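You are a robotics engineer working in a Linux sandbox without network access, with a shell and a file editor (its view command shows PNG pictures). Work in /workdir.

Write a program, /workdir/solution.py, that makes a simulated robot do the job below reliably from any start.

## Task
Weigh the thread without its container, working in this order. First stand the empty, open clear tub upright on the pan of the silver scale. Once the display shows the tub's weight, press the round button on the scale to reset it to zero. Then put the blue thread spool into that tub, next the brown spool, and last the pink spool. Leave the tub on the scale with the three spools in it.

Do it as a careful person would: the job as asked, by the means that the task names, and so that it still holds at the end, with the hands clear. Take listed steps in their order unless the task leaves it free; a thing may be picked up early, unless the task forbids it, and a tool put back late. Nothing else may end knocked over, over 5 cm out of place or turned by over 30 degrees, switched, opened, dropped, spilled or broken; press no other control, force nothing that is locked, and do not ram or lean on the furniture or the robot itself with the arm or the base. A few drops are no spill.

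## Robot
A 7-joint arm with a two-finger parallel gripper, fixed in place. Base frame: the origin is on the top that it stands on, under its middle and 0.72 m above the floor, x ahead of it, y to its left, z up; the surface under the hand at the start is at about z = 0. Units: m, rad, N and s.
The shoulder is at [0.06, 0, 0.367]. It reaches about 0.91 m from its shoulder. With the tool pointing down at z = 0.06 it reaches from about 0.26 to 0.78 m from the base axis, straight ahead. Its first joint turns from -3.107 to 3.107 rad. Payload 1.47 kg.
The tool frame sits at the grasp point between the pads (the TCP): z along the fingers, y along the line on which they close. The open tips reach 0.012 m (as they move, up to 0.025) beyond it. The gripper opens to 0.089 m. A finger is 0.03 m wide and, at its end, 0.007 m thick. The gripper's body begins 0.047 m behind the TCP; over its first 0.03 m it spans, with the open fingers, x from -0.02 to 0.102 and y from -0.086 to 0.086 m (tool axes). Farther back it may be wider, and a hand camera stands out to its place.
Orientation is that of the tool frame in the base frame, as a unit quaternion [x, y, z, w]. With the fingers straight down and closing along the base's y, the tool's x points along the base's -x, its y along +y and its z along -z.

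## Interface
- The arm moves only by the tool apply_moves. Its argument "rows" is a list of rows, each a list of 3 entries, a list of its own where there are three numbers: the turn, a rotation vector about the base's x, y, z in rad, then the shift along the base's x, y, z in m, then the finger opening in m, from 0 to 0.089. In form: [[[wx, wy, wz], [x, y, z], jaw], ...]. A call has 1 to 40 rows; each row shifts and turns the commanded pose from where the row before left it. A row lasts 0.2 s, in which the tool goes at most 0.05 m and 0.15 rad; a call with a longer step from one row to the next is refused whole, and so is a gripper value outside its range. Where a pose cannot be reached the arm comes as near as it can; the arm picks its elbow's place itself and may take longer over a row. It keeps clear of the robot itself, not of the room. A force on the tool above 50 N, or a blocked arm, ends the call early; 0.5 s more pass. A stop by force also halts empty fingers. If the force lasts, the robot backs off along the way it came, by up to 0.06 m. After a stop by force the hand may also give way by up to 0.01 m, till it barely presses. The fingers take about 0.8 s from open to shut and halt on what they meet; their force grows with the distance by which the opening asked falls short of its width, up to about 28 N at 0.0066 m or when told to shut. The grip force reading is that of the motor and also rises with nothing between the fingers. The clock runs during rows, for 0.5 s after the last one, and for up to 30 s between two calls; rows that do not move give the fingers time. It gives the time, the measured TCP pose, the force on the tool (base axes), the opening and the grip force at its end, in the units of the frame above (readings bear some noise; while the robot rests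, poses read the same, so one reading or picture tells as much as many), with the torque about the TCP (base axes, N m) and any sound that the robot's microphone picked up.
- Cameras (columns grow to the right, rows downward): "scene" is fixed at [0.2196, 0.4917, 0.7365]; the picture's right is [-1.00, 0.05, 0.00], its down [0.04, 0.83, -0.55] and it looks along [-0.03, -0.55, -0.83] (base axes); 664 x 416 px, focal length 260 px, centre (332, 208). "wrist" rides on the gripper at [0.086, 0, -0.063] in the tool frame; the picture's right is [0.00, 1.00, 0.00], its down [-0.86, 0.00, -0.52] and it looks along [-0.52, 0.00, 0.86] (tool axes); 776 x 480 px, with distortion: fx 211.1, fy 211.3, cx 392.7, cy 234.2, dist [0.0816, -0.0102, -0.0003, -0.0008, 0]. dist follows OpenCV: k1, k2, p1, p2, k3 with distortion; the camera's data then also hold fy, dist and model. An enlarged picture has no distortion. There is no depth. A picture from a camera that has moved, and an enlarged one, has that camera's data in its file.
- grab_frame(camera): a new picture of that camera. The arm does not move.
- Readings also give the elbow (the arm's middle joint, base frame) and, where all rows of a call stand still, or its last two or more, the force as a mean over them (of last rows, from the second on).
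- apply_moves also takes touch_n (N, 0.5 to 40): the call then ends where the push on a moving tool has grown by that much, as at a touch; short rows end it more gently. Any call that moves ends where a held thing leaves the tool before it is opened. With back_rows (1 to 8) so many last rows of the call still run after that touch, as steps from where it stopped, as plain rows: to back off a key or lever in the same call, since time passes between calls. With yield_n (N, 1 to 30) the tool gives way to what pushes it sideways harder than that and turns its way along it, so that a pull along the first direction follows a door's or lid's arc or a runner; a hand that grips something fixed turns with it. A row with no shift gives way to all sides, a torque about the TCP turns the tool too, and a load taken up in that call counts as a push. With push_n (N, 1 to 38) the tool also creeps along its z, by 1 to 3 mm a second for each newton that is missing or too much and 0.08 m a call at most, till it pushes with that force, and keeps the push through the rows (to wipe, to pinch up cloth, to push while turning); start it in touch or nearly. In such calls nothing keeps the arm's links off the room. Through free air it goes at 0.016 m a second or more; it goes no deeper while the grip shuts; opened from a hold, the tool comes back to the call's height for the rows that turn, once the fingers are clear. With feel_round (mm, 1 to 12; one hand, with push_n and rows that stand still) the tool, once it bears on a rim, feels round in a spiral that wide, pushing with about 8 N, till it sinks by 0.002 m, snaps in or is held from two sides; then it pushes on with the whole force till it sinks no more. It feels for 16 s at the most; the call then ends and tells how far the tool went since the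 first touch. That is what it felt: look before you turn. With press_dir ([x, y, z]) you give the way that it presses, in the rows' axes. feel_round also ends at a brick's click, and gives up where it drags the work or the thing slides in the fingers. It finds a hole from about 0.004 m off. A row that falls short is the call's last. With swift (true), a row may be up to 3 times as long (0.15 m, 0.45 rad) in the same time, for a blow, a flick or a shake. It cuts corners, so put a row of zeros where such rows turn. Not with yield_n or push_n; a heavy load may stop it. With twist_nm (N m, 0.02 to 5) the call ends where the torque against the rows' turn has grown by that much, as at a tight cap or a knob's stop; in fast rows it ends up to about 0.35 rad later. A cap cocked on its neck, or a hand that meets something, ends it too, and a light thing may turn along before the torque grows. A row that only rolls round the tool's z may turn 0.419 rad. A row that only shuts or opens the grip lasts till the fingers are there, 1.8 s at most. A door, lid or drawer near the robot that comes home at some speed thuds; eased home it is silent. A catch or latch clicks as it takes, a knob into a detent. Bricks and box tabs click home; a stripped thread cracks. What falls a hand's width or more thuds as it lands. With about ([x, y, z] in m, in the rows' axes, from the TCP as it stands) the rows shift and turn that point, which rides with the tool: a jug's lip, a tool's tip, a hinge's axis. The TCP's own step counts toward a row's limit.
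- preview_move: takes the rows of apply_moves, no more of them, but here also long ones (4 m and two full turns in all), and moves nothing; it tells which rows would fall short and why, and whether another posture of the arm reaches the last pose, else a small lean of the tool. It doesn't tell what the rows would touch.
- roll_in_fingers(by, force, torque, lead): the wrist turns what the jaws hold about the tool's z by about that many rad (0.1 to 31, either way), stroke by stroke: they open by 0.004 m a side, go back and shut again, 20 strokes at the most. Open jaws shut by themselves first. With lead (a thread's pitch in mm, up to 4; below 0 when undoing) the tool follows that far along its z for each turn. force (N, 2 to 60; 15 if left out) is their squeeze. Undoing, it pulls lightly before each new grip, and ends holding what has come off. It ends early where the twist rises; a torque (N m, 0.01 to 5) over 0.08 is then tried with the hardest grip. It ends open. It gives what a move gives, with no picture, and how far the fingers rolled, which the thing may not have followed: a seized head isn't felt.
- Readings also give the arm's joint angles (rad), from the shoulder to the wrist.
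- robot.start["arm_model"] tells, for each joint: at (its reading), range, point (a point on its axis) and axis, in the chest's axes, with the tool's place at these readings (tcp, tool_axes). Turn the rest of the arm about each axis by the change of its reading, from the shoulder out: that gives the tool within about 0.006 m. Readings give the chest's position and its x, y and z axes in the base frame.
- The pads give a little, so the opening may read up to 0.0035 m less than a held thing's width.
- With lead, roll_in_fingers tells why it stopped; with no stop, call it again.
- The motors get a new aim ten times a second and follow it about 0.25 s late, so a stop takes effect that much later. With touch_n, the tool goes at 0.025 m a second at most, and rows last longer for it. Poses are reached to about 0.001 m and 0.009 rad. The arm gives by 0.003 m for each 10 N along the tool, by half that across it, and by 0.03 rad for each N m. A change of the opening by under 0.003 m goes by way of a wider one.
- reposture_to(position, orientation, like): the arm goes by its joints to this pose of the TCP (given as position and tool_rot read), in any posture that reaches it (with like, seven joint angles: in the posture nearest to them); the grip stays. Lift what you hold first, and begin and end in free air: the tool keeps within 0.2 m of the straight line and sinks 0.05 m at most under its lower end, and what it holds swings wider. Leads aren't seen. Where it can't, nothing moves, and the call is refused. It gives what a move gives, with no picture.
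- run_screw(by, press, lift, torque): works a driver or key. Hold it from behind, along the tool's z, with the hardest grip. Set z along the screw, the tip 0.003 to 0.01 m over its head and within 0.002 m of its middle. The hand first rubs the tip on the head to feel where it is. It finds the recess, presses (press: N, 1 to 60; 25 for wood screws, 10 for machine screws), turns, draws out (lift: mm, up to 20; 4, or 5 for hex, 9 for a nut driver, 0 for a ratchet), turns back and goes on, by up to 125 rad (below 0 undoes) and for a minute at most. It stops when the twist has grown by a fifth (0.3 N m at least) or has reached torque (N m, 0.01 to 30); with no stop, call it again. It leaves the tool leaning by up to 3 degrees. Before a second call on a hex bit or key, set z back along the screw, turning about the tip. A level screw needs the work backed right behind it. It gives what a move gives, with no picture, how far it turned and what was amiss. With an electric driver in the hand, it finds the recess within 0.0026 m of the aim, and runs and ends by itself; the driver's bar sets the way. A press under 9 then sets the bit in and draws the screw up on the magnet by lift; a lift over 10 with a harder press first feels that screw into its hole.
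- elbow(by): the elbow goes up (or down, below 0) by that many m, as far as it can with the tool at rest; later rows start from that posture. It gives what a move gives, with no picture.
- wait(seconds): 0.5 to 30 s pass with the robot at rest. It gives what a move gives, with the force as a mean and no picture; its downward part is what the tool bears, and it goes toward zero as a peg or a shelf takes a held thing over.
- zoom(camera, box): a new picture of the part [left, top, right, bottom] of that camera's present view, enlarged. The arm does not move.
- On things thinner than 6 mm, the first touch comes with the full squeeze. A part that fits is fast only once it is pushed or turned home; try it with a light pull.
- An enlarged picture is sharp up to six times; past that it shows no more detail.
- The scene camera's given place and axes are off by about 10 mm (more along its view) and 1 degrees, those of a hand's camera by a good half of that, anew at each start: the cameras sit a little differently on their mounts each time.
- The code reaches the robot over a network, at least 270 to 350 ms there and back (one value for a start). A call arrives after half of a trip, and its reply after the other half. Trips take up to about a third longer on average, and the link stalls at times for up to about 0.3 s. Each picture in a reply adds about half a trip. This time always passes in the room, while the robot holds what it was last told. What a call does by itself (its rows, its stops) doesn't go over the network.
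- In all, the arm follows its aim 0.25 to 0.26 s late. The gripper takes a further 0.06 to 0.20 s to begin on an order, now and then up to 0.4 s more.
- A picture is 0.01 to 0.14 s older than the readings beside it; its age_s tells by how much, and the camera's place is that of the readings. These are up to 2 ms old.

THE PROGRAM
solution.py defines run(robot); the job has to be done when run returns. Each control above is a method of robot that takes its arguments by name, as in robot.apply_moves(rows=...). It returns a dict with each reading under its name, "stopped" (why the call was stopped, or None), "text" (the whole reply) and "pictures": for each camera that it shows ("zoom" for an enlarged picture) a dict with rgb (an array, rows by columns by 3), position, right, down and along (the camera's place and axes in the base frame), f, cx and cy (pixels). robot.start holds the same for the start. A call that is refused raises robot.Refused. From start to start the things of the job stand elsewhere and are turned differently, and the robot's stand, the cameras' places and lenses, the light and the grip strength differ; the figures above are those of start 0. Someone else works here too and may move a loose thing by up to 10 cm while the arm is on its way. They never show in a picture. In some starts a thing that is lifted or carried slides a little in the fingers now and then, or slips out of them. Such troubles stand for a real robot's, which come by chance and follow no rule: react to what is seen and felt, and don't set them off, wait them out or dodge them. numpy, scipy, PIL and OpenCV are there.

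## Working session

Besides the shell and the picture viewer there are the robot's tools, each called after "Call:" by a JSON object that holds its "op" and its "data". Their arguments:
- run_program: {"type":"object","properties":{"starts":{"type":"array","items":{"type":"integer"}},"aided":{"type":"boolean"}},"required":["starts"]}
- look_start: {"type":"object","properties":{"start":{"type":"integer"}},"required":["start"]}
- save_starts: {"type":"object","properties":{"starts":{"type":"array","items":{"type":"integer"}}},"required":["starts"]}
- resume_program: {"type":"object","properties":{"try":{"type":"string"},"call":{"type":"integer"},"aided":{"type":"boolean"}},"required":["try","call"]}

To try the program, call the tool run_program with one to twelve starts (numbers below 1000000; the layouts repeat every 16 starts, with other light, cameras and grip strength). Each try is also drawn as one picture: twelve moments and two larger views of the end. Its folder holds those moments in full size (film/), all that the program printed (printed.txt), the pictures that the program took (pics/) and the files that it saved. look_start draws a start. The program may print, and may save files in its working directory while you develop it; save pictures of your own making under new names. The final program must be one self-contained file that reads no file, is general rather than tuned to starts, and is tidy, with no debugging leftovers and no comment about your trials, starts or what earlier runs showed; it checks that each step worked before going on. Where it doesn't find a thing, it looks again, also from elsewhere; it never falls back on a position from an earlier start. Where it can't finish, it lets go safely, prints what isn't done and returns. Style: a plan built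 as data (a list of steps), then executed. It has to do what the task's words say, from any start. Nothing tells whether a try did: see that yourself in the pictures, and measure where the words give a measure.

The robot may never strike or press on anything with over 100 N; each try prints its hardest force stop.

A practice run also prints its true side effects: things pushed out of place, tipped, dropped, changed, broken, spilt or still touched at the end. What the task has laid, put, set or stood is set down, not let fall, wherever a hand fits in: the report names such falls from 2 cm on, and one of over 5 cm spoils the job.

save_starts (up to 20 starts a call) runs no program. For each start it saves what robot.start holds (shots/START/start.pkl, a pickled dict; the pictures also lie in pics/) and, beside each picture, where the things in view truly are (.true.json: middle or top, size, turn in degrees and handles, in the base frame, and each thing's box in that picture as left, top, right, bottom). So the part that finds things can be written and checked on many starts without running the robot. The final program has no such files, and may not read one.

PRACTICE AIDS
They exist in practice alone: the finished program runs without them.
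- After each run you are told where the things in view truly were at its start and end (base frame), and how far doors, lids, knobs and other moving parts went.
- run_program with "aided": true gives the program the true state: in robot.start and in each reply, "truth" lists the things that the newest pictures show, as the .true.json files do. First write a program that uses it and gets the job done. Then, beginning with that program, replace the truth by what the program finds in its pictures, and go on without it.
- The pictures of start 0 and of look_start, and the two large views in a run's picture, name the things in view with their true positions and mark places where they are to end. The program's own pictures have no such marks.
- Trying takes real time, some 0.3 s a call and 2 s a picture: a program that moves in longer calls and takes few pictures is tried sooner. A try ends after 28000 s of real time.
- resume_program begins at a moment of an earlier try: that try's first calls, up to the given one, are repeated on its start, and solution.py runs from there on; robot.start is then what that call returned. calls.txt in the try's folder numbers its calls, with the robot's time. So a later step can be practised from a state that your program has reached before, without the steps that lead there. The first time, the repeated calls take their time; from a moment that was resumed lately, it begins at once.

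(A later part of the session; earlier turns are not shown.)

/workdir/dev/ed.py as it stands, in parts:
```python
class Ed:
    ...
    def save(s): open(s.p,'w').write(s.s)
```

Call:
{"op": "run_program", "data": {"starts": [69,70,72,73,74,75]}}

```text
start 69: the program ran to its end; ended at 335 s after 167 calls; force stops 0; side effects: none; picture: runs/033_start69/film.png
truly, at the start (base frame, m): sorting tub middle [0.424, -0.18, 0.02], turned 80.0 degrees; scale pan top [0.333, 0.245, 0.018], turned 48.0 degrees; scale tare button middle [0.447, 0.217, 0.019], slid to -0.0 (shut 0.0, open 0.002); thread spool middle [0.564, 0.281, 0.022], turned -74.0 degrees; thread spool middle [0.685, 0.315, 0.022], turned 180.0 degrees; thread spool middle [0.348, -0.048, 0.022], turned 177.0 degrees; sorting tub lid middle [0.205, -0.028, 0.004], turned 129.0 degrees; shirt button tub lid middle [0.255, 0.085, 0.039], turned 53.0 degrees; 11 mm shirt button middle [0.258, 0.062, 0.004], turned 49.0 degrees; 11 mm shirt button middle [0.265, 0.073, 0.004], turned 127.0 degrees; shirt button tub middle [0.255, 0.085, 0.02], turned 53.0 degrees; 11 mm shirt button middle [0.276, 0.083, 0.004], turned 94.0 degrees
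truly, at the end (base frame, m): sorting tub middle [0.332, 0.249, 0.038], turned 132.0 degrees; scale pan top [0.333, 0.245, 0.018], turned 48.0 degrees; scale tare button middle [0.447, 0.217, 0.019], slid to -0.0 (shut 0.0, open 0.002); thread spool middle [0.308, 0.229, 0.042], turned -58.0 degrees; thread spool middle [0.329, 0.249, 0.042], turned -166.0 degrees; thread spool middle [0.355, 0.27, 0.042], turned -129.0 degrees; scale middle [0.347, 0.233, 0.009], turned 48.0 degrees; shirt button tub lid middle [0.255, 0.085, 0.039], turned 53.0 degrees; 11 mm shirt button middle [0.276, 0.083, 0.004], turned 94.0 degrees; shirt button tub middle [0.255, 0.085, 0.02], turned 53.0 degrees; 11 mm shirt button middle [0.263, 0.095, 0.004], turned 94.0 degrees; 11 mm shirt button middle [0.253, 0.107, 0.004], turned 135.0 degrees; 11 mm shirt button middle [0.265, 0.073, 0.004], turned 127.0 degrees; 11 mm shirt button middle [0.256, 0.084, 0.004], turned 111.0 degrees; 11 mm shirt button middle [0.242, 0.097, 0.004], turned 103.0 degrees; 11 mm shirt button middle [0.258, 0.062, 0.004], turned 49.0 degrees
truly, parts that move: scale tare button slides from 0 (shut) to 2 (open) mm: -0 at the start, -0 to 1.5 on the way, -0 at the end; top third notions cabinet drawer slides from 0 (shut) to 125 (open) mm: 0 at the start, 0 to 0 on the way, 0 at the end

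start 70: the program ran to its end; ended at 315 s after 159 calls; force stops 0; side effects: none; picture: runs/033_start70/film.png
truly, at the start (base frame, m): sorting tub middle [0.433, -0.154, 0.02], turned -164.0 degrees; scale pan top [0.333, 0.245, 0.018], turned 48.0 degrees; scale tare button middle [0.447, 0.217, 0.019], slid to -0.0 (shut 0.0, open 0.002); thread spool middle [0.554, 0.197, 0.022], turned 135.0 degrees; thread spool middle [0.633, 0.265, 0.022], turned 28.0 degrees; thread spool middle [0.54, 0.118, 0.022], turned 156.0 degrees; sorting tub lid middle [0.205, -0.028, 0.004], turned 129.0 degrees; shirt button tub lid middle [0.255, 0.085, 0.039], turned 53.0 degrees; 11 mm shirt button middle [0.258, 0.062, 0.004], turned 49.0 degrees; 11 mm shirt button middle [0.265, 0.073, 0.004], turned 127.0 degrees; shirt button tub middle [0.255, 0.085, 0.02], turned 53.0 degrees; 11 mm shirt button middle [0.276, 0.083, 0.004], turned 94.0 degrees; 11 mm shirt button middle [0.256, 0.084, 0.004], turned 111.0 degrees; 11 mm shirt button middle [0.244, 0.076, 0.004], turned 45.0 degrees
truly, at the end (base frame, m): sorting tub middle [0.331, 0.244, 0.038], turned -48.0 degrees; scale pan top [0.333, 0.245, 0.018], turned 48.0 degrees; scale tare button middle [0.447, 0.217, 0.019], slid to -0.0 (shut 0.0, open 0.002); thread spool middle [0.307, 0.223, 0.042], turned 154.0 degrees; thread spool middle [0.33, 0.243, 0.042], turned 49.0 degrees; thread spool middle [0.352, 0.265, 0.042], turned -180.0 degrees; scale middle [0.347, 0.233, 0.009], turned 48.0 degrees; shirt button tub lid middle [0.255, 0.085, 0.039], turned 53.0 degrees; 11 mm shirt button middle [0.276, 0.083, 0.004], turned 94.0 degrees; shirt button tub middle [0.255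, 0.085, 0.02], turned 53.0 degrees; 11 mm shirt button middle [0.263, 0.095, 0.004], turned 94.0 degrees; 11 mm shirt button middle [0.253, 0.107, 0.004], turned 135.0 degrees; 11 mm shirt button middle [0.265, 0.073, 0.004], turned 127.0 degrees; 11 mm shirt button middle [0.256, 0.084, 0.004], turned 111.0 degrees; 11 mm shirt button middle [0.242, 0.097, 0.004], turned 103.0 degrees; 11 mm shirt button middle [0.258, 0.062, 0.004], turned 49.0 degrees
truly, parts that move: scale tare button slides from 0 (shut) to 2 (open) mm: -0 at the start, -0 to 1.4 on the way, -0 at the end; third right notions cabinet drawer slides from 0 (shut) to 125 (open) mm: 0 at the start, 0 to 0 on the way, 0 at the end; second right notions cabinet drawer slides from 0 (shut) to 125 (open) mm: 0 at the start, 0 to 0 on the way, 0 at the end
put the brown spool into the tub: something is no longer seen where it was

start 72: the program ran to its end; ended at 309 s after 155 calls; force stops 0; side effects: none; picture: runs/033_start72/film.png
truly, at the start (base frame, m): sorting tub middle [0.28, -0.108, 0.02], turned -135.0 degrees; scale pan top [0.333, 0.316, 0.018], turned 48.0 degrees; scale tare button middle [0.447, 0.287, 0.019], slid to -0.0 (shut 0.0, open 0.002); thread spool middle [0.543, 0.263, 0.022], turned 108.0 degrees; thread spool middle [0.602, 0.285, 0.022], turned 22.0 degrees; thread spool middle [0.46, 0.12, 0.022], turned -153.0 degrees; 15 mm spare button middle [0.151, 0.547, 0.232], turned 49.0 degrees; 15 mm spare button middle [0.162, 0.561, 0.232], turned 127.0 degrees; 20 mm spare flower button middle [0.098, 0.489, 0.159], turned 84.0 degrees; 20 mm spare flower button middle [0.113, 0.506, 0.159], turned 111.0 degrees; 20 mm spare flower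 button middle [0.08, 0.473, 0.159], turned 117.0 degrees; 15 mm spare button middle [0.175, 0.574, 0.232], turned 94.0 degrees; top left notions cabinet drawer middle [0.06, 0.526, 0.248], slid to 0.0 (shut 0.0, open 0.125); 15 mm spare button middle [0.162, 0.56, 0.159], turned 111.0 degrees; top second notions cabinet drawer middle [0.129, 0.595, 0.248], slid to 0.0 (shut 0.0, open 0.125); second left notions cabinet drawer middle [0.06, 0.526, 0.175], slid to 0.0 (shut 0.0, open 0.125)
truly, at the end (base frame, m): sorting tub middle [0.334, 0.313, 0.038], turned -40.0 degrees; scale pan top [0.333, 0.316, 0.018], turned 48.0 degrees; scale tare button middle [0.447, 0.287, 0.019], slid to -0.0 (shut 0.0, open 0.002); thread spool middle [0.315, 0.288, 0.042], turned 131.0 degrees; thread spool middle [0.333, 0.311, 0.042], turned 42.0 degrees; thread spool middle [0.352, 0.336, 0.042], turned -120.0 degrees; scale middle [0.347, 0.304, 0.009], turned 48.0 degrees; shirt button tub lid middle [0.255, 0.156, 0.039], turned 53.0 degrees; 11 mm shirt button middle [0.276, 0.154, 0.004], turned 94.0 degrees; shirt button tub middle [0.255, 0.156, 0.02], turned 53.0 degrees; 11 mm shirt button middle [0.263, 0.166, 0.004], turned 94.0 degrees; 11 mm shirt button middle [0.253, 0.177, 0.004], turned 135.0 degrees; 11 mm shirt button middle [0.265, 0.144, 0.004], turned 127.0 degrees; 11 mm shirt button middle [0.256, 0.155, 0.004], turned 111.0 degrees; 11 mm shirt button middle [0.242, 0.167, 0.004], turned 103.0 degrees; 11 mm shirt button middle [0.258, 0.133, 0.004], turned 49.0 degrees
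truly, parts that move: scale tare button slides from 0 (shut) to 2 (open) mm: -0 at the start, -0 to 1.5 on the way, -0 at the end; top left notions cabinet drawer slides from 0 (shut) to 125 (open) mm: 0 at the start, 0 to 0 on the way, 0 at the end; top second notions cabinet drawer slides from 0 (shut) to 125 (open) mm: 0 at the start, 0 to 0 on the way, 0 at the end; second left notions cabinet drawer slides from 0 (shut) to 125 (open) mm: 0 at the start, 0 to 0 on the way, 0 at the end
put the blue spool into the tub: something is no longer seen where it was

start 73: the program ran to its end; ended at 300 s after 155 calls; force stops 0; side effects: none; picture: runs/033_start73/film.png
truly, at the start (base frame, m): sorting tub middle [0.491, -0.12, 0.02], turned -56.0 degrees; scale pan top [0.333, 0.316, 0.018], turned 48.0 degrees; scale tare button middle [0.447, 0.287, 0.019], slid to -0.0 (shut 0.0, open 0.002); thread spool middle [0.598, 0.293, 0.022], turned 168.0 degrees; thread spool middle [0.651, 0.418, 0.022], turned -59.0 degrees; thread spool middle [0.53, 0.165, 0.022], turned 2.0 degrees; sorting tub lid middle [0.205, 0.042, 0.004], turned 129.0 degrees; shirt button tub lid middle [0.255, 0.156, 0.039], turned 53.0 degrees; 11 mm shirt button middle [0.258, 0.133, 0.004], turned 49.0 degrees; 11 mm shirt button middle [0.265, 0.144, 0.004], turned 127.0 degrees; 11 mm shirt button middle [0.276, 0.154, 0.004], turned 94.0 degrees; shirt button tub middle [0.255, 0.156, 0.02], turned 53.0 degrees
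truly, at the end (base frame, m): sorting tub middle [0.334, 0.316, 0.038], turned -40.0 degrees; scale pan top [0.333, 0.316, 0.018], turned 48.0 degrees; scale tare button middle [0.447, 0.287, 0.019], slid to -0.0 (shut 0.0, open 0.002); thread spool middle [0.315, 0.292, 0.042], turned -172.0 degrees; thread spool middle [0.332, 0.315, 0.042], turned -44.0 degrees; thread spool middle [0.352, 0.337, 0.042], turned 33.0 degrees; scale middle [0.347, 0.304, 0.009], turned 48.0 degrees; shirt button tub lid middle [0.255, 0.156, 0.039], turned 53.0 degrees; 11 mm shirt button middle [0.276, 0.154, 0.004], turned 94.0 degrees; shirt button tub middle [0.255, 0.156, 0.02], turned 53.0 degrees; 11 mm shirt button middle [0.263, 0.166, 0.004], turned 94.0 degrees; 11 mm shirt button middle [0.253, 0.177, 0.004], turned 135.0 degrees; 11 mm shirt button middle [0.265, 0.144, 0.004], turned 127.0 degrees; 11 mm shirt button middle [0.256, 0.155, 0.004], turned 111.0 degrees; 11 mm shirt button middle [0.242, 0.167, 0.004], turned 103.0 degrees; 11 mm shirt button middle [0.258, 0.133, 0.004], turned 49.0 degrees
truly, parts that move: scale tare button slides from 0 (shut) to 2 (open) mm: -0 at the start, -0 to 1.4 on the way, -0 at the end
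put the blue spool into the tub: something is no longer seen where it was

start 74: the program ran to its end; ended at 310 s after 154 calls; force stops 0; side effects: none; picture: runs/033_start74/film.png
truly, at the start (base frame, m): sorting tub middle [0.605, -0.065, 0.02], turned -48.0 degrees; scale pan top [0.333, 0.245, 0.018], turned 48.0 degrees; scale tare button middle [0.447, 0.217, 0.019], slid to -0.0 (shut 0.0, open 0.002); thread spool middle [0.549, 0.187, 0.022], turned 128.0 degrees; thread spool middle [0.658, 0.279, 0.022], turned -126.0 degrees; thread spool middle [0.458, 0.032, 0.022], turned -113.0 degrees; sorting tub lid middle [0.205, -0.028, 0.004], turned 129.0 degrees; shirt button tub lid middle [0.255, 0.085, 0.039], turned 53.0 degrees; shirt button tub middle [0.255, 0.085, 0.02], turned 53.0 degrees
truly, at the end (base frame, m): sorting tub middle [0.334, 0.246, 0.038], turned -47.0 degrees; scale pan top [0.333, 0.245, 0.018], turned 48.0 degrees; scale tare button middle [0.447, 0.217, 0.019], slid to -0.0 (shut 0.0, open 0.002); thread spool middle [0.31, 0.225, 0.042], turned 148.0 degrees; thread spool middle [0.332, 0.244, 0.042], turned -109.0 degrees; thread spool middle [0.354, 0.268, 0.042], turned -77.0 degrees; scale middle [0.347, 0.233, 0.009], turned 48.0 degrees; shirt button tub lid middle [0.255, 0.085, 0.039], turned 53.0 degrees; 11 mm shirt button middle [0.276, 0.083, 0.004], turned 94.0 degrees; shirt button tub middle [0.255, 0.085, 0.02], turned 53.0 degrees; 11 mm shirt button middle [0.263, 0.095, 0.004], turned 94.0 degrees; 11 mm shirt button middle [0.253, 0.107, 0.004], turned 135.0 degrees; 11 mm shirt button middle [0.265, 0.073, 0.004], turned 127.0 degrees; 11 mm shirt button middle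 [0.256, 0.084, 0.004], turned 111.0 degrees; 11 mm shirt button middle [0.242, 0.097, 0.004], turned 103.0 degrees; 11 mm shirt button middle [0.258, 0.062, 0.004], turned 49.0 degrees
truly, parts that move: scale tare button slides from 0 (shut) to 2 (open) mm: -0 at the start, -0 to 1.5 on the way, -0 at the end
stand the tub on the pan: something is no longer seen where it was

start 75: the program ran to its end; ended at 315 s after 161 calls; force stops 0; side effects: none; picture: runs/033_start75/film.png
truly, at the start (base frame, m): sorting tub middle [0.322, -0.239, 0.02], turned -176.0 degrees; scale pan top [0.333, 0.245, 0.018], turned 48.0 degrees; scale tare button middle [0.447, 0.217, 0.019], slid to -0.0 (shut 0.0, open 0.002); thread spool middle [0.526, 0.23, 0.022], turned 171.0 degrees; thread spool middle [0.661, 0.299, 0.022], turned -95.0 degrees; thread spool middle [0.532, 0.1, 0.022], turned 34.0 degrees; shirt button tub lid middle [0.255, 0.085, 0.039], turned 53.0 degrees; scale middle [0.347, 0.233, 0.009], turned 48.0 degrees; shirt button tub middle [0.255, 0.085, 0.02], turned 53.0 degrees; 11 mm shirt button middle [0.276, 0.083, 0.004], turned 94.0 degrees; 11 mm shirt button middle [0.263, 0.095, 0.004], turned 94.0 degrees; 11 mm shirt button middle [0.265, 0.073, 0.004], turned 127.0 degrees; 11 mm shirt button middle [0.253, 0.107, 0.004], turned 135.0 degrees; 11 mm shirt button middle [0.256, 0.084, 0.004], turned 111.0 degrees; 11 mm shirt button middle [0.258, 0.062, 0.004], turned 49.0 degrees; 11 mm shirt button middle [0.242, 0.097, 0.004], turned 103.0 degrees
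truly, at the end (base frame, m): sorting tub middle [0.335, 0.243, 0.038], turned -46.0 degrees; scale pan top [0.333, 0.245, 0.018], turned 48.0 degrees; scale tare button middle [0.447, 0.217, 0.019], slid to -0.0 (shut 0.0, open 0.002); thread spool middle [0.314, 0.22, 0.042], turned -170.0 degrees; thread spool middle [0.333, 0.242, 0.042], turned -77.0 degrees; thread spool middle [0.356, 0.263, 0.042], turned 67.0 degrees; scale middle [0.347, 0.233, 0.009], turned 48.0 degrees; shirt button tub lid middle [0.255, 0.085, 0.039], turned 53.0 degrees; 11 mm shirt button middle [0.276, 0.083, 0.004], turned 94.0 degrees; shirt button tub middle [0.255, 0.085, 0.02], turned 53.0 degrees; 11 mm shirt button middle [0.263, 0.095, 0.004], turned 94.0 degrees; 11 mm shirt button middle [0.253, 0.107, 0.004], turned 135.0 degrees; 11 mm shirt button middle [0.265, 0.073, 0.004], turned 127.0 degrees; 11 mm shirt button middle [0.256, 0.084, 0.004], turned 111.0 degrees; 11 mm shirt button middle [0.242, 0.097, 0.004], turned 103.0 degrees; 11 mm shirt button middle [0.258, 0.062, 0.004], turned 49.0 degrees
truly, parts that move: scale tare button slides from 0 (shut) to 2 (open) mm: -0 at the start, -0 to 1.5 on the way, -0 at the end; top third notions cabinet drawer slides from 0 (shut) to 125 (open) mm: 0 at the start, 0 to 0 on the way, 0 at the end; top second notions cabinet drawer slides from 0 (shut) to 125 (open) mm: 0 at the start, 0 to 0 on the way, 0 at the end
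stand the tub on the pan: it slipped out of the fingers
```

View /workdir/runs/033_start75/film.png

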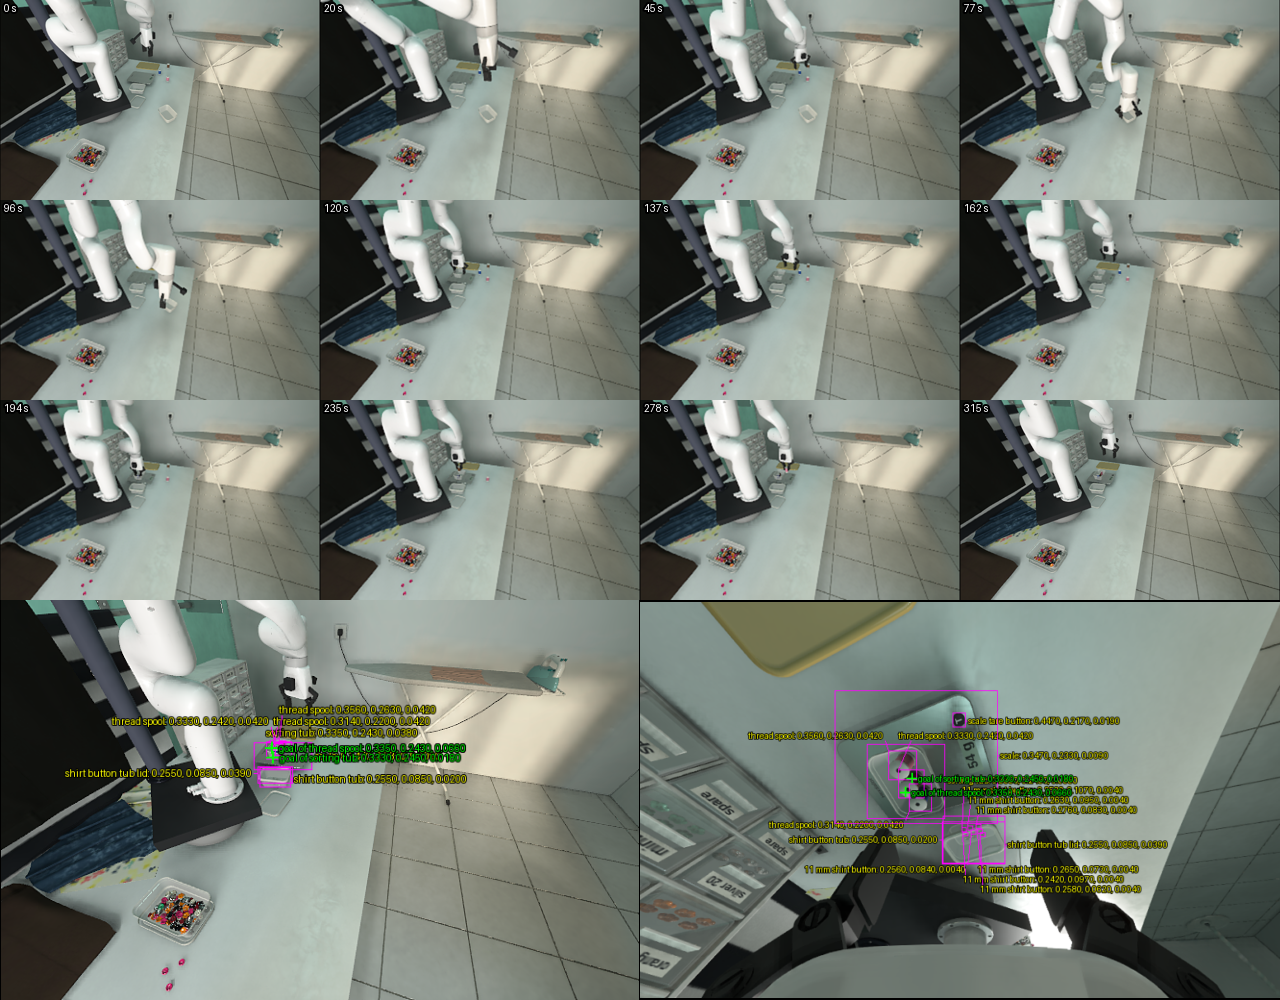

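```bash
cd /workdir && ls runs/033_start75 runs/033_start75/film && ls runs/033_start75/pics | tail -20 && for d in runs/032_* runs/033_*; do echo $d; cat $d/printed.txt; done
```

```text
runs/033_start75:
calls.txt
film
film.png
pics
printed.txt
solution.py

runs/033_start75/film:
00_0s.png
01_20s.png
02_45s.png
03_77s.png
04_96s.png
05_120s.png
06_137s.png
07_162s.png
08_194s.png
09_235s.png
10_278s.png
11_315s.png
158_zoom.json
158_zoom.png
162_zoom.json
162_zoom.png
165_zoom.json
165_zoom.png
170_zoom.json
170_zoom.png
171_zoom.json
171_zoom.png
180_zoom.json
180_zoom.png
182_zoom.json
182_zoom.png
184_zoom.json
184_zoom.png
186_zoom.json
186_zoom.png
188_zoom.json
188_zoom.png
runs/032_start64
stand the tub on the pan: something is no longer seen where it was
put the brown spool into the tub: it slipped out of the fingers
runs/032_start65
runs/032_start66
runs/032_start67
put the blue spool into the tub: it slipped out of the fingers
runs/032_start68
stand the tub on the pan: it slipped out of the fingers
stand the tub on the pan: something is no longer seen where it was
runs/032_start71
runs/033_start69
runs/033_start70
put the brown spool into the tub: something is no longer seen where it was
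runs/033_start72
put the blue spool into the tub: something is no longer seen where it was
runs/033_start73
put the blue spool into the tub: something is no longer seen where it was
runs/033_start74
stand the tub on the pan: something is no longer seen where it was
runs/033_start75
stand the tub on the pan: it slipped out of the fingers
```

```bash
cd /workdir && python3 -c "
from PIL import Image, ImageDraw
import glob
ds=sorted(glob.glob('runs/032_*'))+sorted(glob.glob('runs/033_*'))
W,H=480,360
M=Image.new('RGB',(W*4,H*3))
for i,d in enumerate(ds):
    im=Image.open(d+'/film.png').convert('RGB').crop((780,660,1100,900)).resize((W,H),Image.LANCZOS)
    ImageDraw.Draw(im).text((5,5),d,fill=(255,0,0))
    M.paste(im,((i%4)*W,(i//4)*H))
M.save('/tmp/end_montage.png')
M=Image.new('RGB',(W*4,H*3))
for i,d in enumerate(ds):
    p=sorted(glob.glob(d+'/pics/*_zoom.png'))[-1]
    im=Image.open(p).convert('RGB'); im.thumbnail((W,H))
    ImageDraw.Draw(im).text((5,5),d,fill=(255,0,0))
    M.paste(im,((i%4)*W,(i//4)*H))
M.save('/tmp/end_zoom_montage.png')
"; for d in runs/032_* runs/033_*; do md5sum $d/solution.py; done | cut -c1-32 | sort | uniq -c
```

```text
     12 e7e372cf1a0d0f4cd350e524226e7e0d
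```

View /tmp/end_zoom_montage.png

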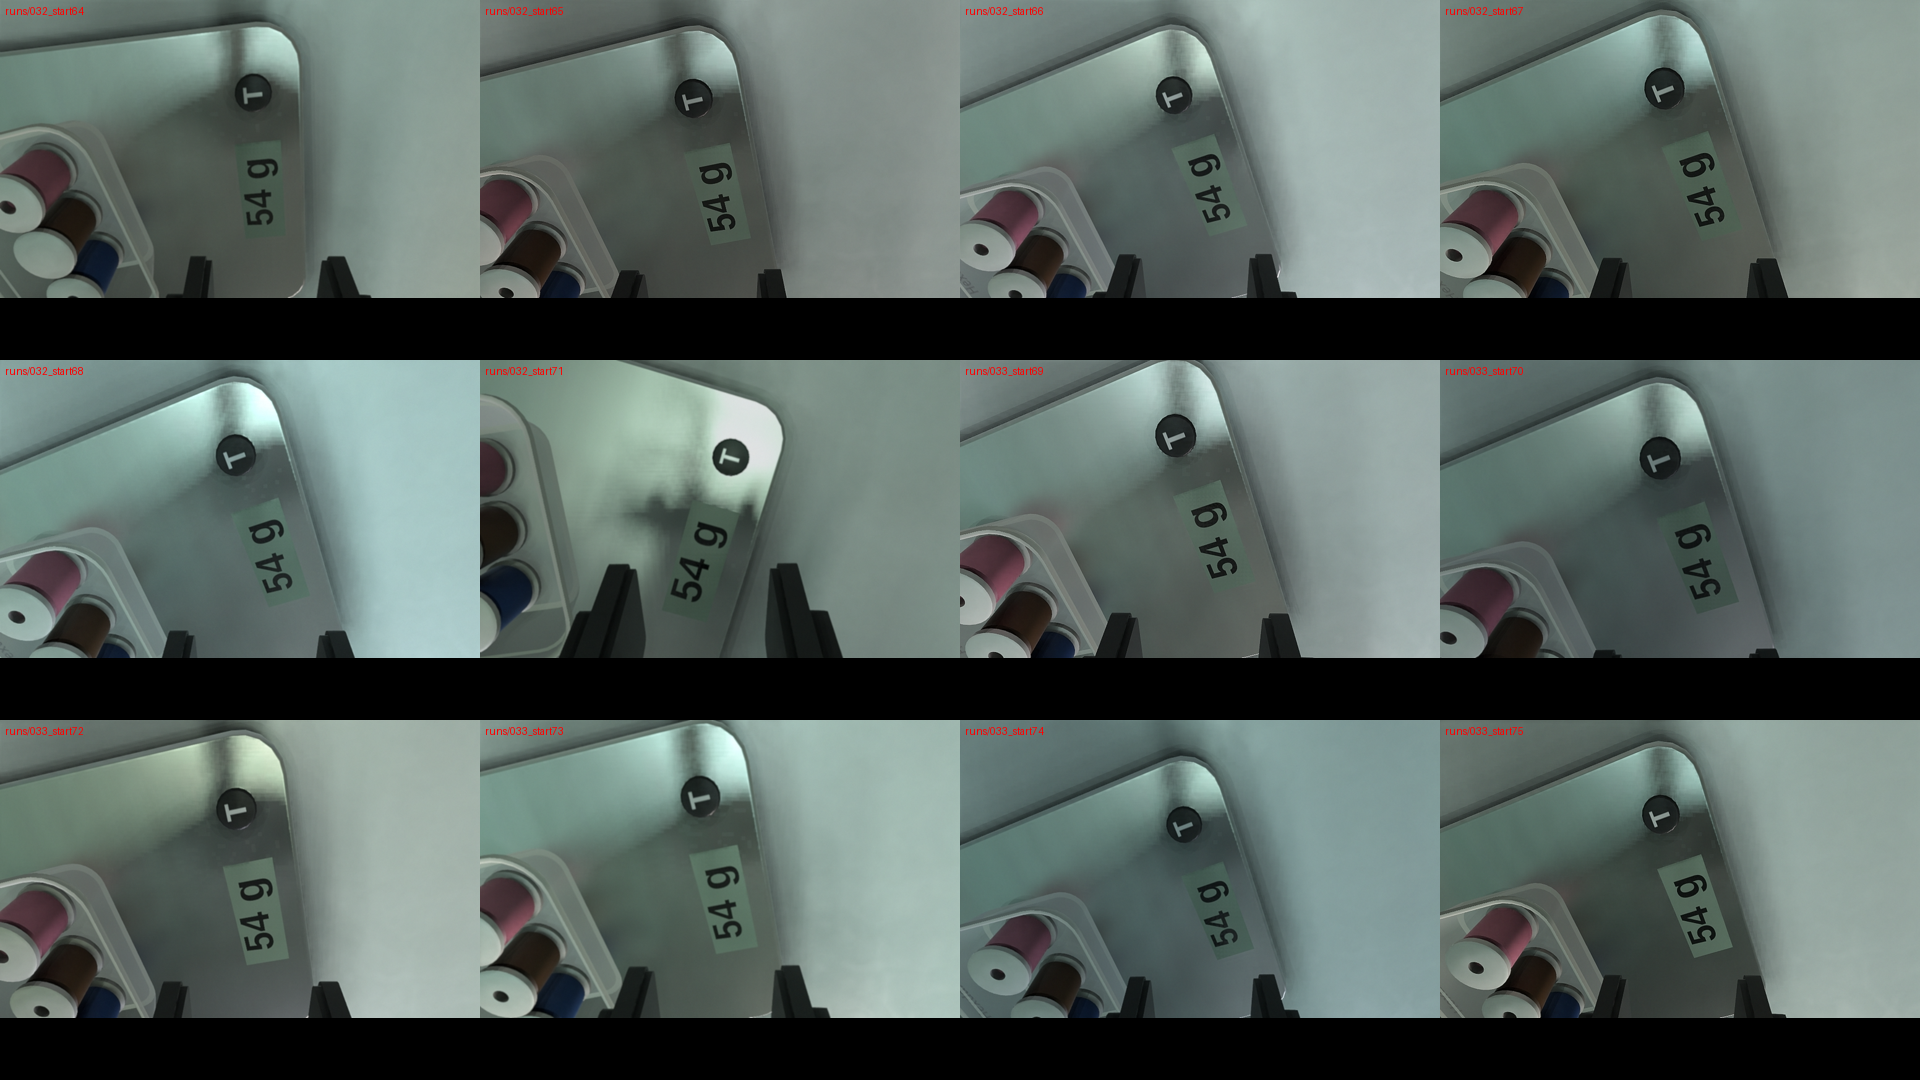

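Call:
{"op": "run_program", "data": {"starts": [76,77,78,79]}}

```text
start 76: the program ran to its end; ended at 333 s after 173 calls; force stops 0; side effects: none; picture: runs/034_start76/film.png
truly, at the start (base frame, m): sorting tub middle [0.36, -0.098, 0.02], turned 165.0 degrees; scale pan top [0.333, 0.316, 0.018], turned 48.0 degrees; scale tare button middle [0.447, 0.287, 0.019], slid to -0.0 (shut 0.0, open 0.002); thread spool middle [0.535, 0.193, 0.022], turned 114.0 degrees; thread spool middle [0.632, 0.314, 0.022], turned 120.0 degrees; thread spool middle [0.459, 0.001, 0.022], turned -135.0 degrees; shirt button tub lid middle [0.255, 0.156, 0.039], turned 53.0 degrees; shirt button tub middle [0.255, 0.156, 0.02], turned 53.0 degrees; 11 mm shirt button middle [0.276, 0.154, 0.004], turned 94.0 degrees; 11 mm shirt button middle [0.265, 0.144, 0.004], turned 127.0 degrees; 11 mm shirt button middle [0.258, 0.133, 0.004], turned 49.0 degrees; 11 mm shirt button middle [0.263, 0.166, 0.004], turned 94.0 degrees; 11 mm shirt button middle [0.256, 0.155, 0.004], turned 111.0 degrees; 11 mm shirt button middle [0.253, 0.177, 0.004], turned 135.0 degrees; 11 mm shirt button middle [0.244, 0.147, 0.004], turned 45.0 degrees; 11 mm shirt button middle [0.242, 0.167, 0.004], turned 103.0 degrees
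truly, at the end (base frame, m): sorting tub middle [0.334, 0.314, 0.038], turned -40.0 degrees; scale pan top [0.333, 0.316, 0.018], turned 48.0 degrees; scale tare button middle [0.447, 0.287, 0.019], slid to -0.0 (shut 0.0, open 0.002); thread spool middle [0.314, 0.29, 0.042], turned 150.0 degrees; thread spool middle [0.333, 0.312, 0.042], turned 141.0 degrees; thread spool middle [0.354, 0.335, 0.042], turned -85.0 degrees; scale middle [0.347, 0.304, 0.009], turned 48.0 degrees; shirt button tub lid middle [0.255, 0.156, 0.039], turned 53.0 degrees; 11 mm shirt button middle [0.276, 0.154, 0.004], turned 94.0 degrees; shirt button tub middle [0.255, 0.156, 0.02], turned 53.0 degrees; 11 mm shirt button middle [0.263, 0.166, 0.004], turned 94.0 degrees; 11 mm shirt button middle [0.253, 0.177, 0.004], turned 135.0 degrees; 11 mm shirt button middle [0.265, 0.144, 0.004], turned 127.0 degrees; 11 mm shirt button middle [0.256, 0.155, 0.004], turned 111.0 degrees; 11 mm shirt button middle [0.242, 0.167, 0.004], turned 103.0 degrees; 11 mm shirt button middle [0.258, 0.133, 0.004], turned 49.0 degrees
truly, parts that move: scale tare button slides from 0 (shut) to 2 (open) mm: -0 at the start, -0 to 1.4 on the way, -0 at the end
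stand the tub on the pan: something is no longer seen where it was
put the blue spool into the tub: it slipped out of the fingers

start 77: the program ran to its end; ended at 377 s after 190 calls; force stops 0; side effects: none; picture: runs/034_start77/film.png
truly, at the start (base frame, m): sorting tub middle [0.332, -0.141, 0.02], turned 14.0 degrees; scale pan top [0.333, 0.245, 0.018], turned 48.0 degrees; scale tare button middle [0.447, 0.217, 0.019], slid to -0.0 (shut 0.0, open 0.002); thread spool middle [0.516, 0.153, 0.022], turned 6.0 degrees; thread spool middle [0.605, 0.247, 0.022], turned -38.0 degrees; thread spool middle [0.448, 0.058, 0.022], turned 14.0 degrees; shirt button tub lid middle [0.255, 0.085, 0.039], turned 53.0 degrees; sorting tub lid middle [0.205, -0.028, 0.004], turned 129.0 degrees; 11 mm shirt button middle [0.258, 0.062, 0.004], turned 49.0 degrees; 11 mm shirt button middle [0.265, 0.073, 0.004], turned 127.0 degrees; 11 mm shirt button middle [0.276, 0.083, 0.004], turned 94.0 degrees; shirt button tub middle [0.255, 0.085, 0.02], turned 53.0 degrees; 11 mm shirt button middle [0.256, 0.084, 0.004], turned 111.0 degrees; 11 mm shirt button middle [0.263, 0.095, 0.004], turned 94.0 degrees; 11 mm shirt button middle [0.253, 0.107, 0.004], turned 135.0 degrees
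truly, at the end (base frame, m): sorting tub middle [0.331, 0.244, 0.038], turned 132.0 degrees; scale pan top [0.333, 0.245, 0.018], turned 48.0 degrees; scale tare button middle [0.447, 0.217, 0.019], slid to -0.0 (shut 0.0, open 0.002); thread spool middle [0.308, 0.223, 0.042], turned 29.0 degrees; thread spool middle [0.33, 0.243, 0.042], turned -20.0 degrees; thread spool middle [0.354, 0.263, 0.042], turned 141.0 degrees; scale middle [0.347, 0.233, 0.009], turned 48.0 degrees; shirt button tub lid middle [0.255, 0.085, 0.039], turned 53.0 degrees; 11 mm shirt button middle [0.276, 0.083, 0.004], turned 94.0 degrees; shirt button tub middle [0.255, 0.085, 0.02], turned 53.0 degrees; 11 mm shirt button middle [0.263, 0.095, 0.004], turned 94.0 degrees; 11 mm shirt button middle [0.253, 0.107, 0.004], turned 135.0 degrees; 11 mm shirt button middle [0.265, 0.073, 0.004], turned 127.0 degrees; 11 mm shirt button middle [0.256, 0.084, 0.004], turned 111.0 degrees; 11 mm shirt button middle [0.242, 0.097, 0.004], turned 103.0 degrees; 11 mm shirt button middle [0.258, 0.062, 0.004], turned 49.0 degrees
truly, parts that move: scale tare button slides from 0 (shut) to 2 (open) mm: -0 at the start, -0 to 1.5 on the way, -0 at the end; top second notions cabinet drawer slides from 0 (shut) to 125 (open) mm: 0 at the start, 0 to 0 on the way, 0 at the end
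put the pink spool into the tub: it slipped out of the fingers

start 78: the program ran to its end; ended at 287 s after 144 calls; force stops 0; side effects: none; picture: runs/034_start78/film.png
truly, at the start (base frame, m): sorting tub middle [0.328, -0.098, 0.02], turned -100.0 degrees; scale pan top [0.333, 0.316, 0.018], turned 48.0 degrees; scale tare button middle [0.447, 0.287, 0.019], slid to -0.0 (shut 0.0, open 0.002); thread spool middle [0.484, 0.353, 0.022], turned 107.0 degrees; thread spool middle [0.677, 0.261, 0.022], turned -150.0 degrees; thread spool middle [0.446, -0.053, 0.022], turned 39.0 degrees; scale middle [0.347, 0.304, 0.009], turned 48.0 degrees; shirt button tub lid middle [0.255, 0.156, 0.039], turned 53.0 degrees; yellow lid middle [0.495, 0.495, 0.004], turned 49.0 degrees; shirt button tub middle [0.255, 0.156, 0.02], turned 53.0 degrees; 11 mm shirt button middle [0.276, 0.154, 0.004], turned 94.0 degrees; 11 mm shirt button middle [0.263, 0.166, 0.004], turned 94.0 degrees; 11 mm shirt button middle [0.253, 0.177, 0.004], turned 135.0 degrees; 11 mm shirt button middle [0.265, 0.144, 0.004], turned 127.0 degrees; 11 mm shirt button middle [0.256, 0.155, 0.004], turned 111.0 degrees; 11 mm shirt button middle [0.242, 0.167, 0.004], turned 103.0 degrees
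truly, at the end (base frame, m): sorting tub middle [0.333, 0.315, 0.038], turned -41.0 degrees; scale pan top [0.333, 0.316, 0.018], turned 48.0 degrees; scale tare button middle [0.447, 0.287, 0.019], slid to -0.0 (shut 0.0, open 0.002); thread spool middle [0.313, 0.29, 0.042], turned 117.0 degrees; thread spool middle [0.333, 0.312, 0.042], turned -124.0 degrees; thread spool middle [0.351, 0.336, 0.042], turned 95.0 degrees; scale middle [0.347, 0.304, 0.009], turned 48.0 degrees; shirt button tub lid middle [0.255, 0.156, 0.039], turned 53.0 degrees; 11 mm shirt button middle [0.276, 0.154, 0.004], turned 94.0 degrees; shirt button tub middle [0.255, 0.156, 0.02], turned 53.0 degrees; 11 mm shirt button middle [0.263, 0.166, 0.004], turned 94.0 degrees; 11 mm shirt button middle [0.253, 0.177, 0.004], turned 135.0 degrees; 11 mm shirt button middle [0.265, 0.144, 0.004], turned 127.0 degrees; 11 mm shirt button middle [0.256, 0.155, 0.004], turned 111.0 degrees; 11 mm shirt button middle [0.242, 0.167, 0.004], turned 103.0 degrees; 11 mm shirt button middle [0.258, 0.133, 0.004], turned 49.0 degrees
truly, parts that move: scale tare button slides from 0 (shut) to 2 (open) mm: -0 at the start, -0 to 1.5 on the way, -0 at the end

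start 79: the program ran to its end; ended at 298 s after 160 calls; force stops 0; side effects: none; picture: runs/034_start79/film.png
truly, at the start (base frame, m): sorting tub middle [0.365, -0.161, 0.02], turned -67.0 degrees; scale pan top [0.333, 0.245, 0.018], turned 48.0 degrees; scale tare button middle [0.447, 0.217, 0.019], slid to -0.0 (shut 0.0, open 0.002); thread spool middle [0.541, 0.199, 0.022], turned 129.0 degrees; thread spool middle [0.617, 0.23, 0.022], turned -160.0 degrees; thread spool middle [0.537, 0.009, 0.022], turned 23.0 degrees; 15 mm spare button middle [0.151, 0.476, 0.232], turned 49.0 degrees; 15 mm spare button middle [0.162, 0.49, 0.232], turned 127.0 degrees; 15 mm spare button middle [0.175, 0.503, 0.232], turned 94.0 degrees; 18 mm spare button middle [0.217, 0.544, 0.232], turned 58.0 degrees; 18 mm spare button middle [0.234, 0.557, 0.232], turned 83.0 degrees; 15 mm spare button middle [0.151, 0.476, 0.159], turned 118.0 degrees; 15 mm spare button middle [0.162, 0.489, 0.159], turned 111.0 degrees; 15 mm spare button middle [0.177, 0.501, 0.159], turned 70.0 degrees; 18 mm spare button middle [0.248, 0.572, 0.232], turned 94.0 degrees; top second notions cabinet drawer middle [0.129, 0.524, 0.248], slid to 0.0 (shut 0.0, open 0.125)
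truly, at the end (base frame, m): sorting tub middle [0.332, 0.247, 0.038], turned -48.0 degrees; scale pan top [0.333, 0.245, 0.018], turned 48.0 degrees; scale tare button middle [0.447, 0.217, 0.019], slid to -0.0 (shut 0.0, open 0.002); thread spool middle [0.308, 0.227, 0.042], turned 148.0 degrees; thread spool middle [0.33, 0.248, 0.042], turned -167.0 degrees; thread spool middle [0.354, 0.268, 0.042], turned 64.0 degrees; scale middle [0.347, 0.233, 0.009], turned 48.0 degrees; shirt button tub lid middle [0.255, 0.085, 0.039], turned 53.0 degrees; 11 mm shirt button middle [0.276, 0.083, 0.004], turned 94.0 degrees; shirt button tub middle [0.255, 0.085, 0.02], turned 53.0 degrees; 11 mm shirt button middle [0.263, 0.095, 0.004], turned 94.0 degrees; 11 mm shirt button middle [0.253, 0.107, 0.004], turned 135.0 degrees; 11 mm shirt button middle [0.265, 0.073, 0.004], turned 127.0 degrees; 11 mm shirt button middle [0.256, 0.084, 0.004], turned 111.0 degrees; 11 mm shirt button middle [0.242, 0.097, 0.004], turned 103.0 degrees; 11 mm shirt button middle [0.258, 0.062, 0.004], turned 49.0 degrees
truly, parts that move: scale tare button slides from 0 (shut) to 2 (open) mm: -0 at the start, -0 to 1.5 on the way, -0 at the end; top second notions cabinet drawer slides from 0 (shut) to 125 (open) mm: 0 at the start, 0 to 0 on the way, 0 at the end
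put the brown spool into the tub: it slipped out of the fingers
```

```bash
cd /workdir && grep -nE "open\(|truth|pickle|imwrite|\.save\(|np\.load|start [0-9]|trial|debug|DEV|TODO|log\(" solution.py; echo ---; grep -n "print(" solution.py; echo ---; sed -n 1,80p solution.py; echo ...; tail -130 solution.py; python3 -m pyflakes solution.py 2>&1 | head
```

```text
263:            chroma = np.log(rgb[..., 0] / rgb[..., 1]) + 1j * np.log(rgb[..., 2] / rgb[..., 1])
501:    matches = cv2.matchTemplate(np.log(grey + 10), pattern, cv2.TM_CCOEFF_NORMED)
861:            slope = ndimage.gaussian_gradient_magnitude(np.log(rgb.mean(-1) + 10), 0.7)
---
1638:                print(f"{step.name}: {setback}")
1646:            print(f"withdraw the hand: {setback}")
1673:            print("Not done:", "; ".join(left.name for left in PLAN[index:]))
---
"""Weigh thread: tub onto the scale, tare, then the blue, brown and pink spool into the tub.

Things are found by fitting their outlines and colours to pictures from the hand camera,
which is first calibrated on the panel of the scale. Units are m, rad and N, in the base
frame; the table top is z = 0.
"""
from itertools import combinations, product
from typing import NamedTuple

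import cv2
import numpy as np
from scipy import fft, ndimage
from scipy.optimize import least_squares
from scipy.spatial import ConvexHull
from scipy.spatial.transform import Rotation

# ------------------------------------------------------------------------------ geometry

UP = np.array([0.0, 0.0, 1.0])


class Pose(NamedTuple):
    """A frame, or a batch of frames: its origin, and its axes as columns."""

    position: np.ndarray
    axes: np.ndarray

    def __matmul__(self, other):
        shift = (self.axes @ other.position[..., None])[..., 0]
        return Pose(self.position + shift, self.axes @ other.axes)

    def inverse(self):
        back = np.swapaxes(self.axes, -1, -2)
        return Pose(-(back @ self.position[..., None])[..., 0], back)

    def place(self, points):
        """Points of this frame, in the base frame."""
        return self.position[..., None, :] + points @ np.swapaxes(self.axes, -1, -2)

    def point(self, local):
        return self.position + self.axes @ local

    def local(self, points):
        return (points - self.position) @ self.axes

    def shifted(self, by):
        return Pose(self.position + by, self.axes)

    def raised_to(self, z):
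        return self.shifted(max(0.0, z - self.position[2]) * UP)

    def pick(self, index):
        return Pose(self.position[index], self.axes[index])

    @property
    def yaw(self):
        return np.arctan2(self.axes[1, 0], self.axes[0, 0])

    @property
    def tilt(self):
        return np.arccos(min(1.0, abs(self.axes[2, 2])))


def batch(poses):
    return Pose(np.array([p.position for p in poses]), np.array([p.axes for p in poses]))


def unit(angle):
    return np.array([np.cos(angle), np.sin(angle), 0.0])


def wrap(angle):
    return (angle + np.pi) % (2 * np.pi) - np.pi


def turn(vector):
    return Rotation.from_rotvec(vector).as_matrix()


def at_height(point, z):
...
            steady = before is not None and (ink & before).sum() > 0.75 * (ink | before).sum()
            if steady and not shows_zero(characters):
                return
            before = ink
            self.arm.wait(0.8)
        raise Setback("the display shows no steady weight")

    def tare(self):
        arm = self.arm
        if self.presses and shows_zero(self.read_display()):
            return
        button = self.scale.point(BUTTON)
        pitch = arm.least_pitch(button + 0.02 * UP)
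        axes = arm.outward(button, pitch).axes
        lowest = [-0.01 if pitch > 0.04 else 0.0, 0.0, tip_reach(0.0)]
        touching = Pose(button - axes @ lowest, axes)
        arm.grip(0.0)
        arm.travel(touching.shifted(0.008 * UP))
        arm.move(touching.shifted(-0.007 * UP), speed=CREEP, touch=5.0 + min(self.presses, 3) * 2)
        self.presses += 1
        arm.move(arm.tool.raised_to(TRAVEL_HEIGHT))
        arm.grip(WIDE_OPEN)
        if not shows_zero(self.read_display()):
            raise Setback("the display does not show zero")

    def keep_tub_on_pan(self):
        self.locate("tub")
        if not self.tub_on_pan():
            self.read_display()
        if not self.tub_on_pan():
            self.stand_tub()

    def free_spool(self, colour):
        """Get a hemmed-in spool into the open; one that is wedged in the tub stays there."""
        try:
            grasp = self.end_grasp(colour)
        except Setback:
            if self.in_tub(colour):
                return False
            raise
        self.lay_aside(colour, grasp)
        return True

    def add_spool(self, colour):
        """Put a spool into the tub, by way of the table if it lies or needs a slanted grasp."""
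        reseated = False
        for _ in range(6):
            self.locate(colour)
            try:
                grasp, opening = self.spool_grasp(colour)
            except Setback:
                if self.free_spool(colour):
                    continue
                return
            self.pick_up(colour, grasp, opening, SPOOL_SQUEEZE, SPOOL_GAP)
            if abs(self.upright_pitch()) <= PITCH_IN_TUB + 0.02 and self.lower_into_tub():
                if colour not in self.inspect(colour, self.things["tub"].position) or not self.in_tub(colour):
                    raise Setback("the spool is not seen in the tub")
                if reseated or self.room_is_left():
                    return
                reseated = True
                continue
            self.measure_in_hand()
            self.stand_on_table()
        raise Setback("the spool would not stand upright")

    def check_result(self):
        """See the tub on the pan with all spools in it, and a weight on the display."""
        seen = self.inspect("tub", self.things["tub"].position)
        if "tub" not in seen or not self.tub_on_pan():
            raise Setback("the tub is not on the pan")
        for colour in THREADS:
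            if colour not in seen:
                self.locate(colour)
            if not self.in_tub(colour):
                self.add_spool(colour)
        if shows_zero(self.read_display()):
            raise Setback("the display shows no weight")

    def attempt(self, step):
        """Carry out a step, trying again after setbacks; tell whether it got done."""
        for attempt in range(step.attempts):
            try:
                if attempt:
                    self.recover()
                if self.arm.twisted() or attempt % 3 == 2:
                    self.arm.untwist()
                if attempt and step.needs_tub:
                    self.keep_tub_on_pan()
                step.action(self, *step.arguments)
                return True
            except (Setback, self.arm.robot.Refused) as setback:
                print(f"{step.name}: {setback}")
        return False

    def withdraw(self):
        try:
            self.recover()
            self.arm.move(self.arm.tool.raised_to(0.22))
        except (Setback, self.arm.robot.Refused) as setback:
            print(f"withdraw the hand: {setback}")


class Step(NamedTuple):
    name: str
    action: object
    arguments: tuple = ()
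    attempts: int = 3
    needs_tub: bool = True


PLAN = [
    Step("find the scale", Job.find_scale, attempts=4, needs_tub=False),
    Step("stand the tub on the pan", Job.stand_tub, attempts=12, needs_tub=False),
    Step("wait for the tub's weight", Job.await_weight),
    Step("reset the scale to zero", Job.tare, attempts=4),
    Step("put the blue spool into the tub", Job.add_spool, ("blue",), attempts=16),
    Step("put the brown spool into the tub", Job.add_spool, ("brown",), attempts=16),
    Step("put the pink spool into the tub", Job.add_spool, ("pink",), attempts=16),
    Step("check the result", Job.check_result, attempts=2),
]


def run(robot):
    job = Job(robot)
    for index, step in enumerate(PLAN):
        if not job.attempt(step):
            print("Not done:", "; ".join(left.name for left in PLAN[index:]))
            break
    job.withdraw()
python3.13: No module named pyflakes
```

```bash
cd /workdir && python3 -c "
from PIL import Image, ImageDraw
import glob
ds=sorted(glob.glob('runs/034_*'))
W,H=480,300
M=Image.new('RGB',(W*4,H*2))
for i,d in enumerate(ds):
    p=sorted(glob.glob(d+'/pics/*_zoom.png'))[-1]
    im=Image.open(p).convert('RGB'); im.thumbnail((W,H))
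    ImageDraw.Draw(im).text((5,5),d,fill=(255,0,0))
    M.paste(im,(i*W,0))
    M.paste(Image.open(d+'/film.png').convert('RGB').crop((640,600,1280,1000)).resize((W,H),Image.LANCZOS),(i*W,H))
M.save('/tmp/end_zoom_montage2.png')
"; md5sum solution.py runs/034_*/solution.py; grep -c slipped runs/03[234]_*/printed.txt | grep -v ':0'; echo; grep -c "no longer" runs/03[234]_*/printed.txt | grep -v ':0'
```

```text
e7e372cf1a0d0f4cd350e524226e7e0d  solution.py
e7e372cf1a0d0f4cd350e524226e7e0d  runs/034_start76/solution.py
e7e372cf1a0d0f4cd350e524226e7e0d  runs/034_start77/solution.py
e7e372cf1a0d0f4cd350e524226e7e0d  runs/034_start78/solution.py
e7e372cf1a0d0f4cd350e524226e7e0d  runs/034_start79/solution.py
runs/032_start64/printed.txt:1
runs/032_start67/printed.txt:1
runs/032_start68/printed.txt:1
runs/033_start75/printed.txt:1
runs/034_start76/printed.txt:1
runs/034_start77/printed.txt:1
runs/034_start79/printed.txt:1

runs/032_start64/printed.txt:1
runs/032_start68/printed.txt:1
runs/033_start70/printed.txt:1
runs/033_start72/printed.txt:1
runs/033_start73/printed.txt:1
runs/033_start74/printed.txt:1
runs/034_start76/printed.txt:1
```

View /tmp/end_zoom_montage2.png

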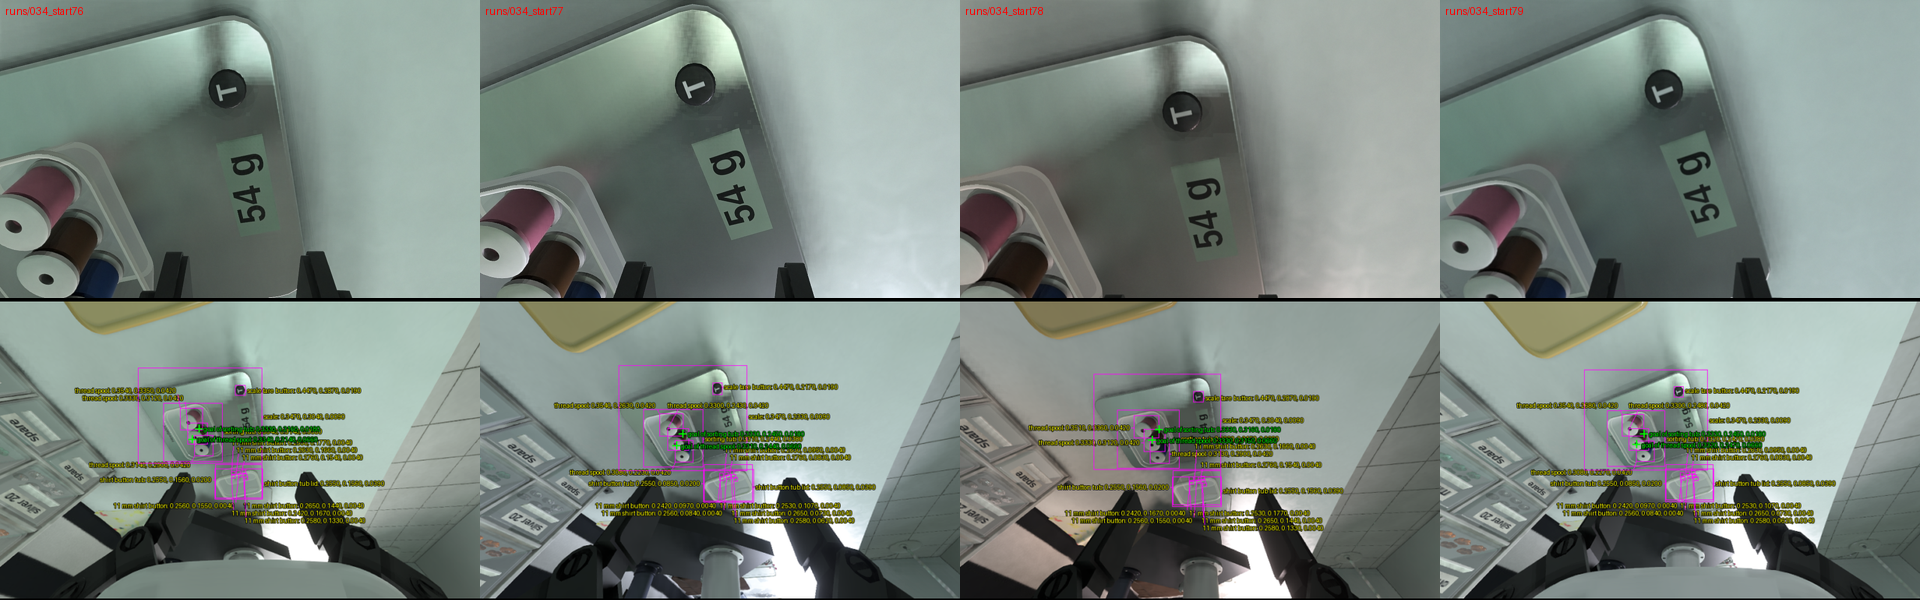

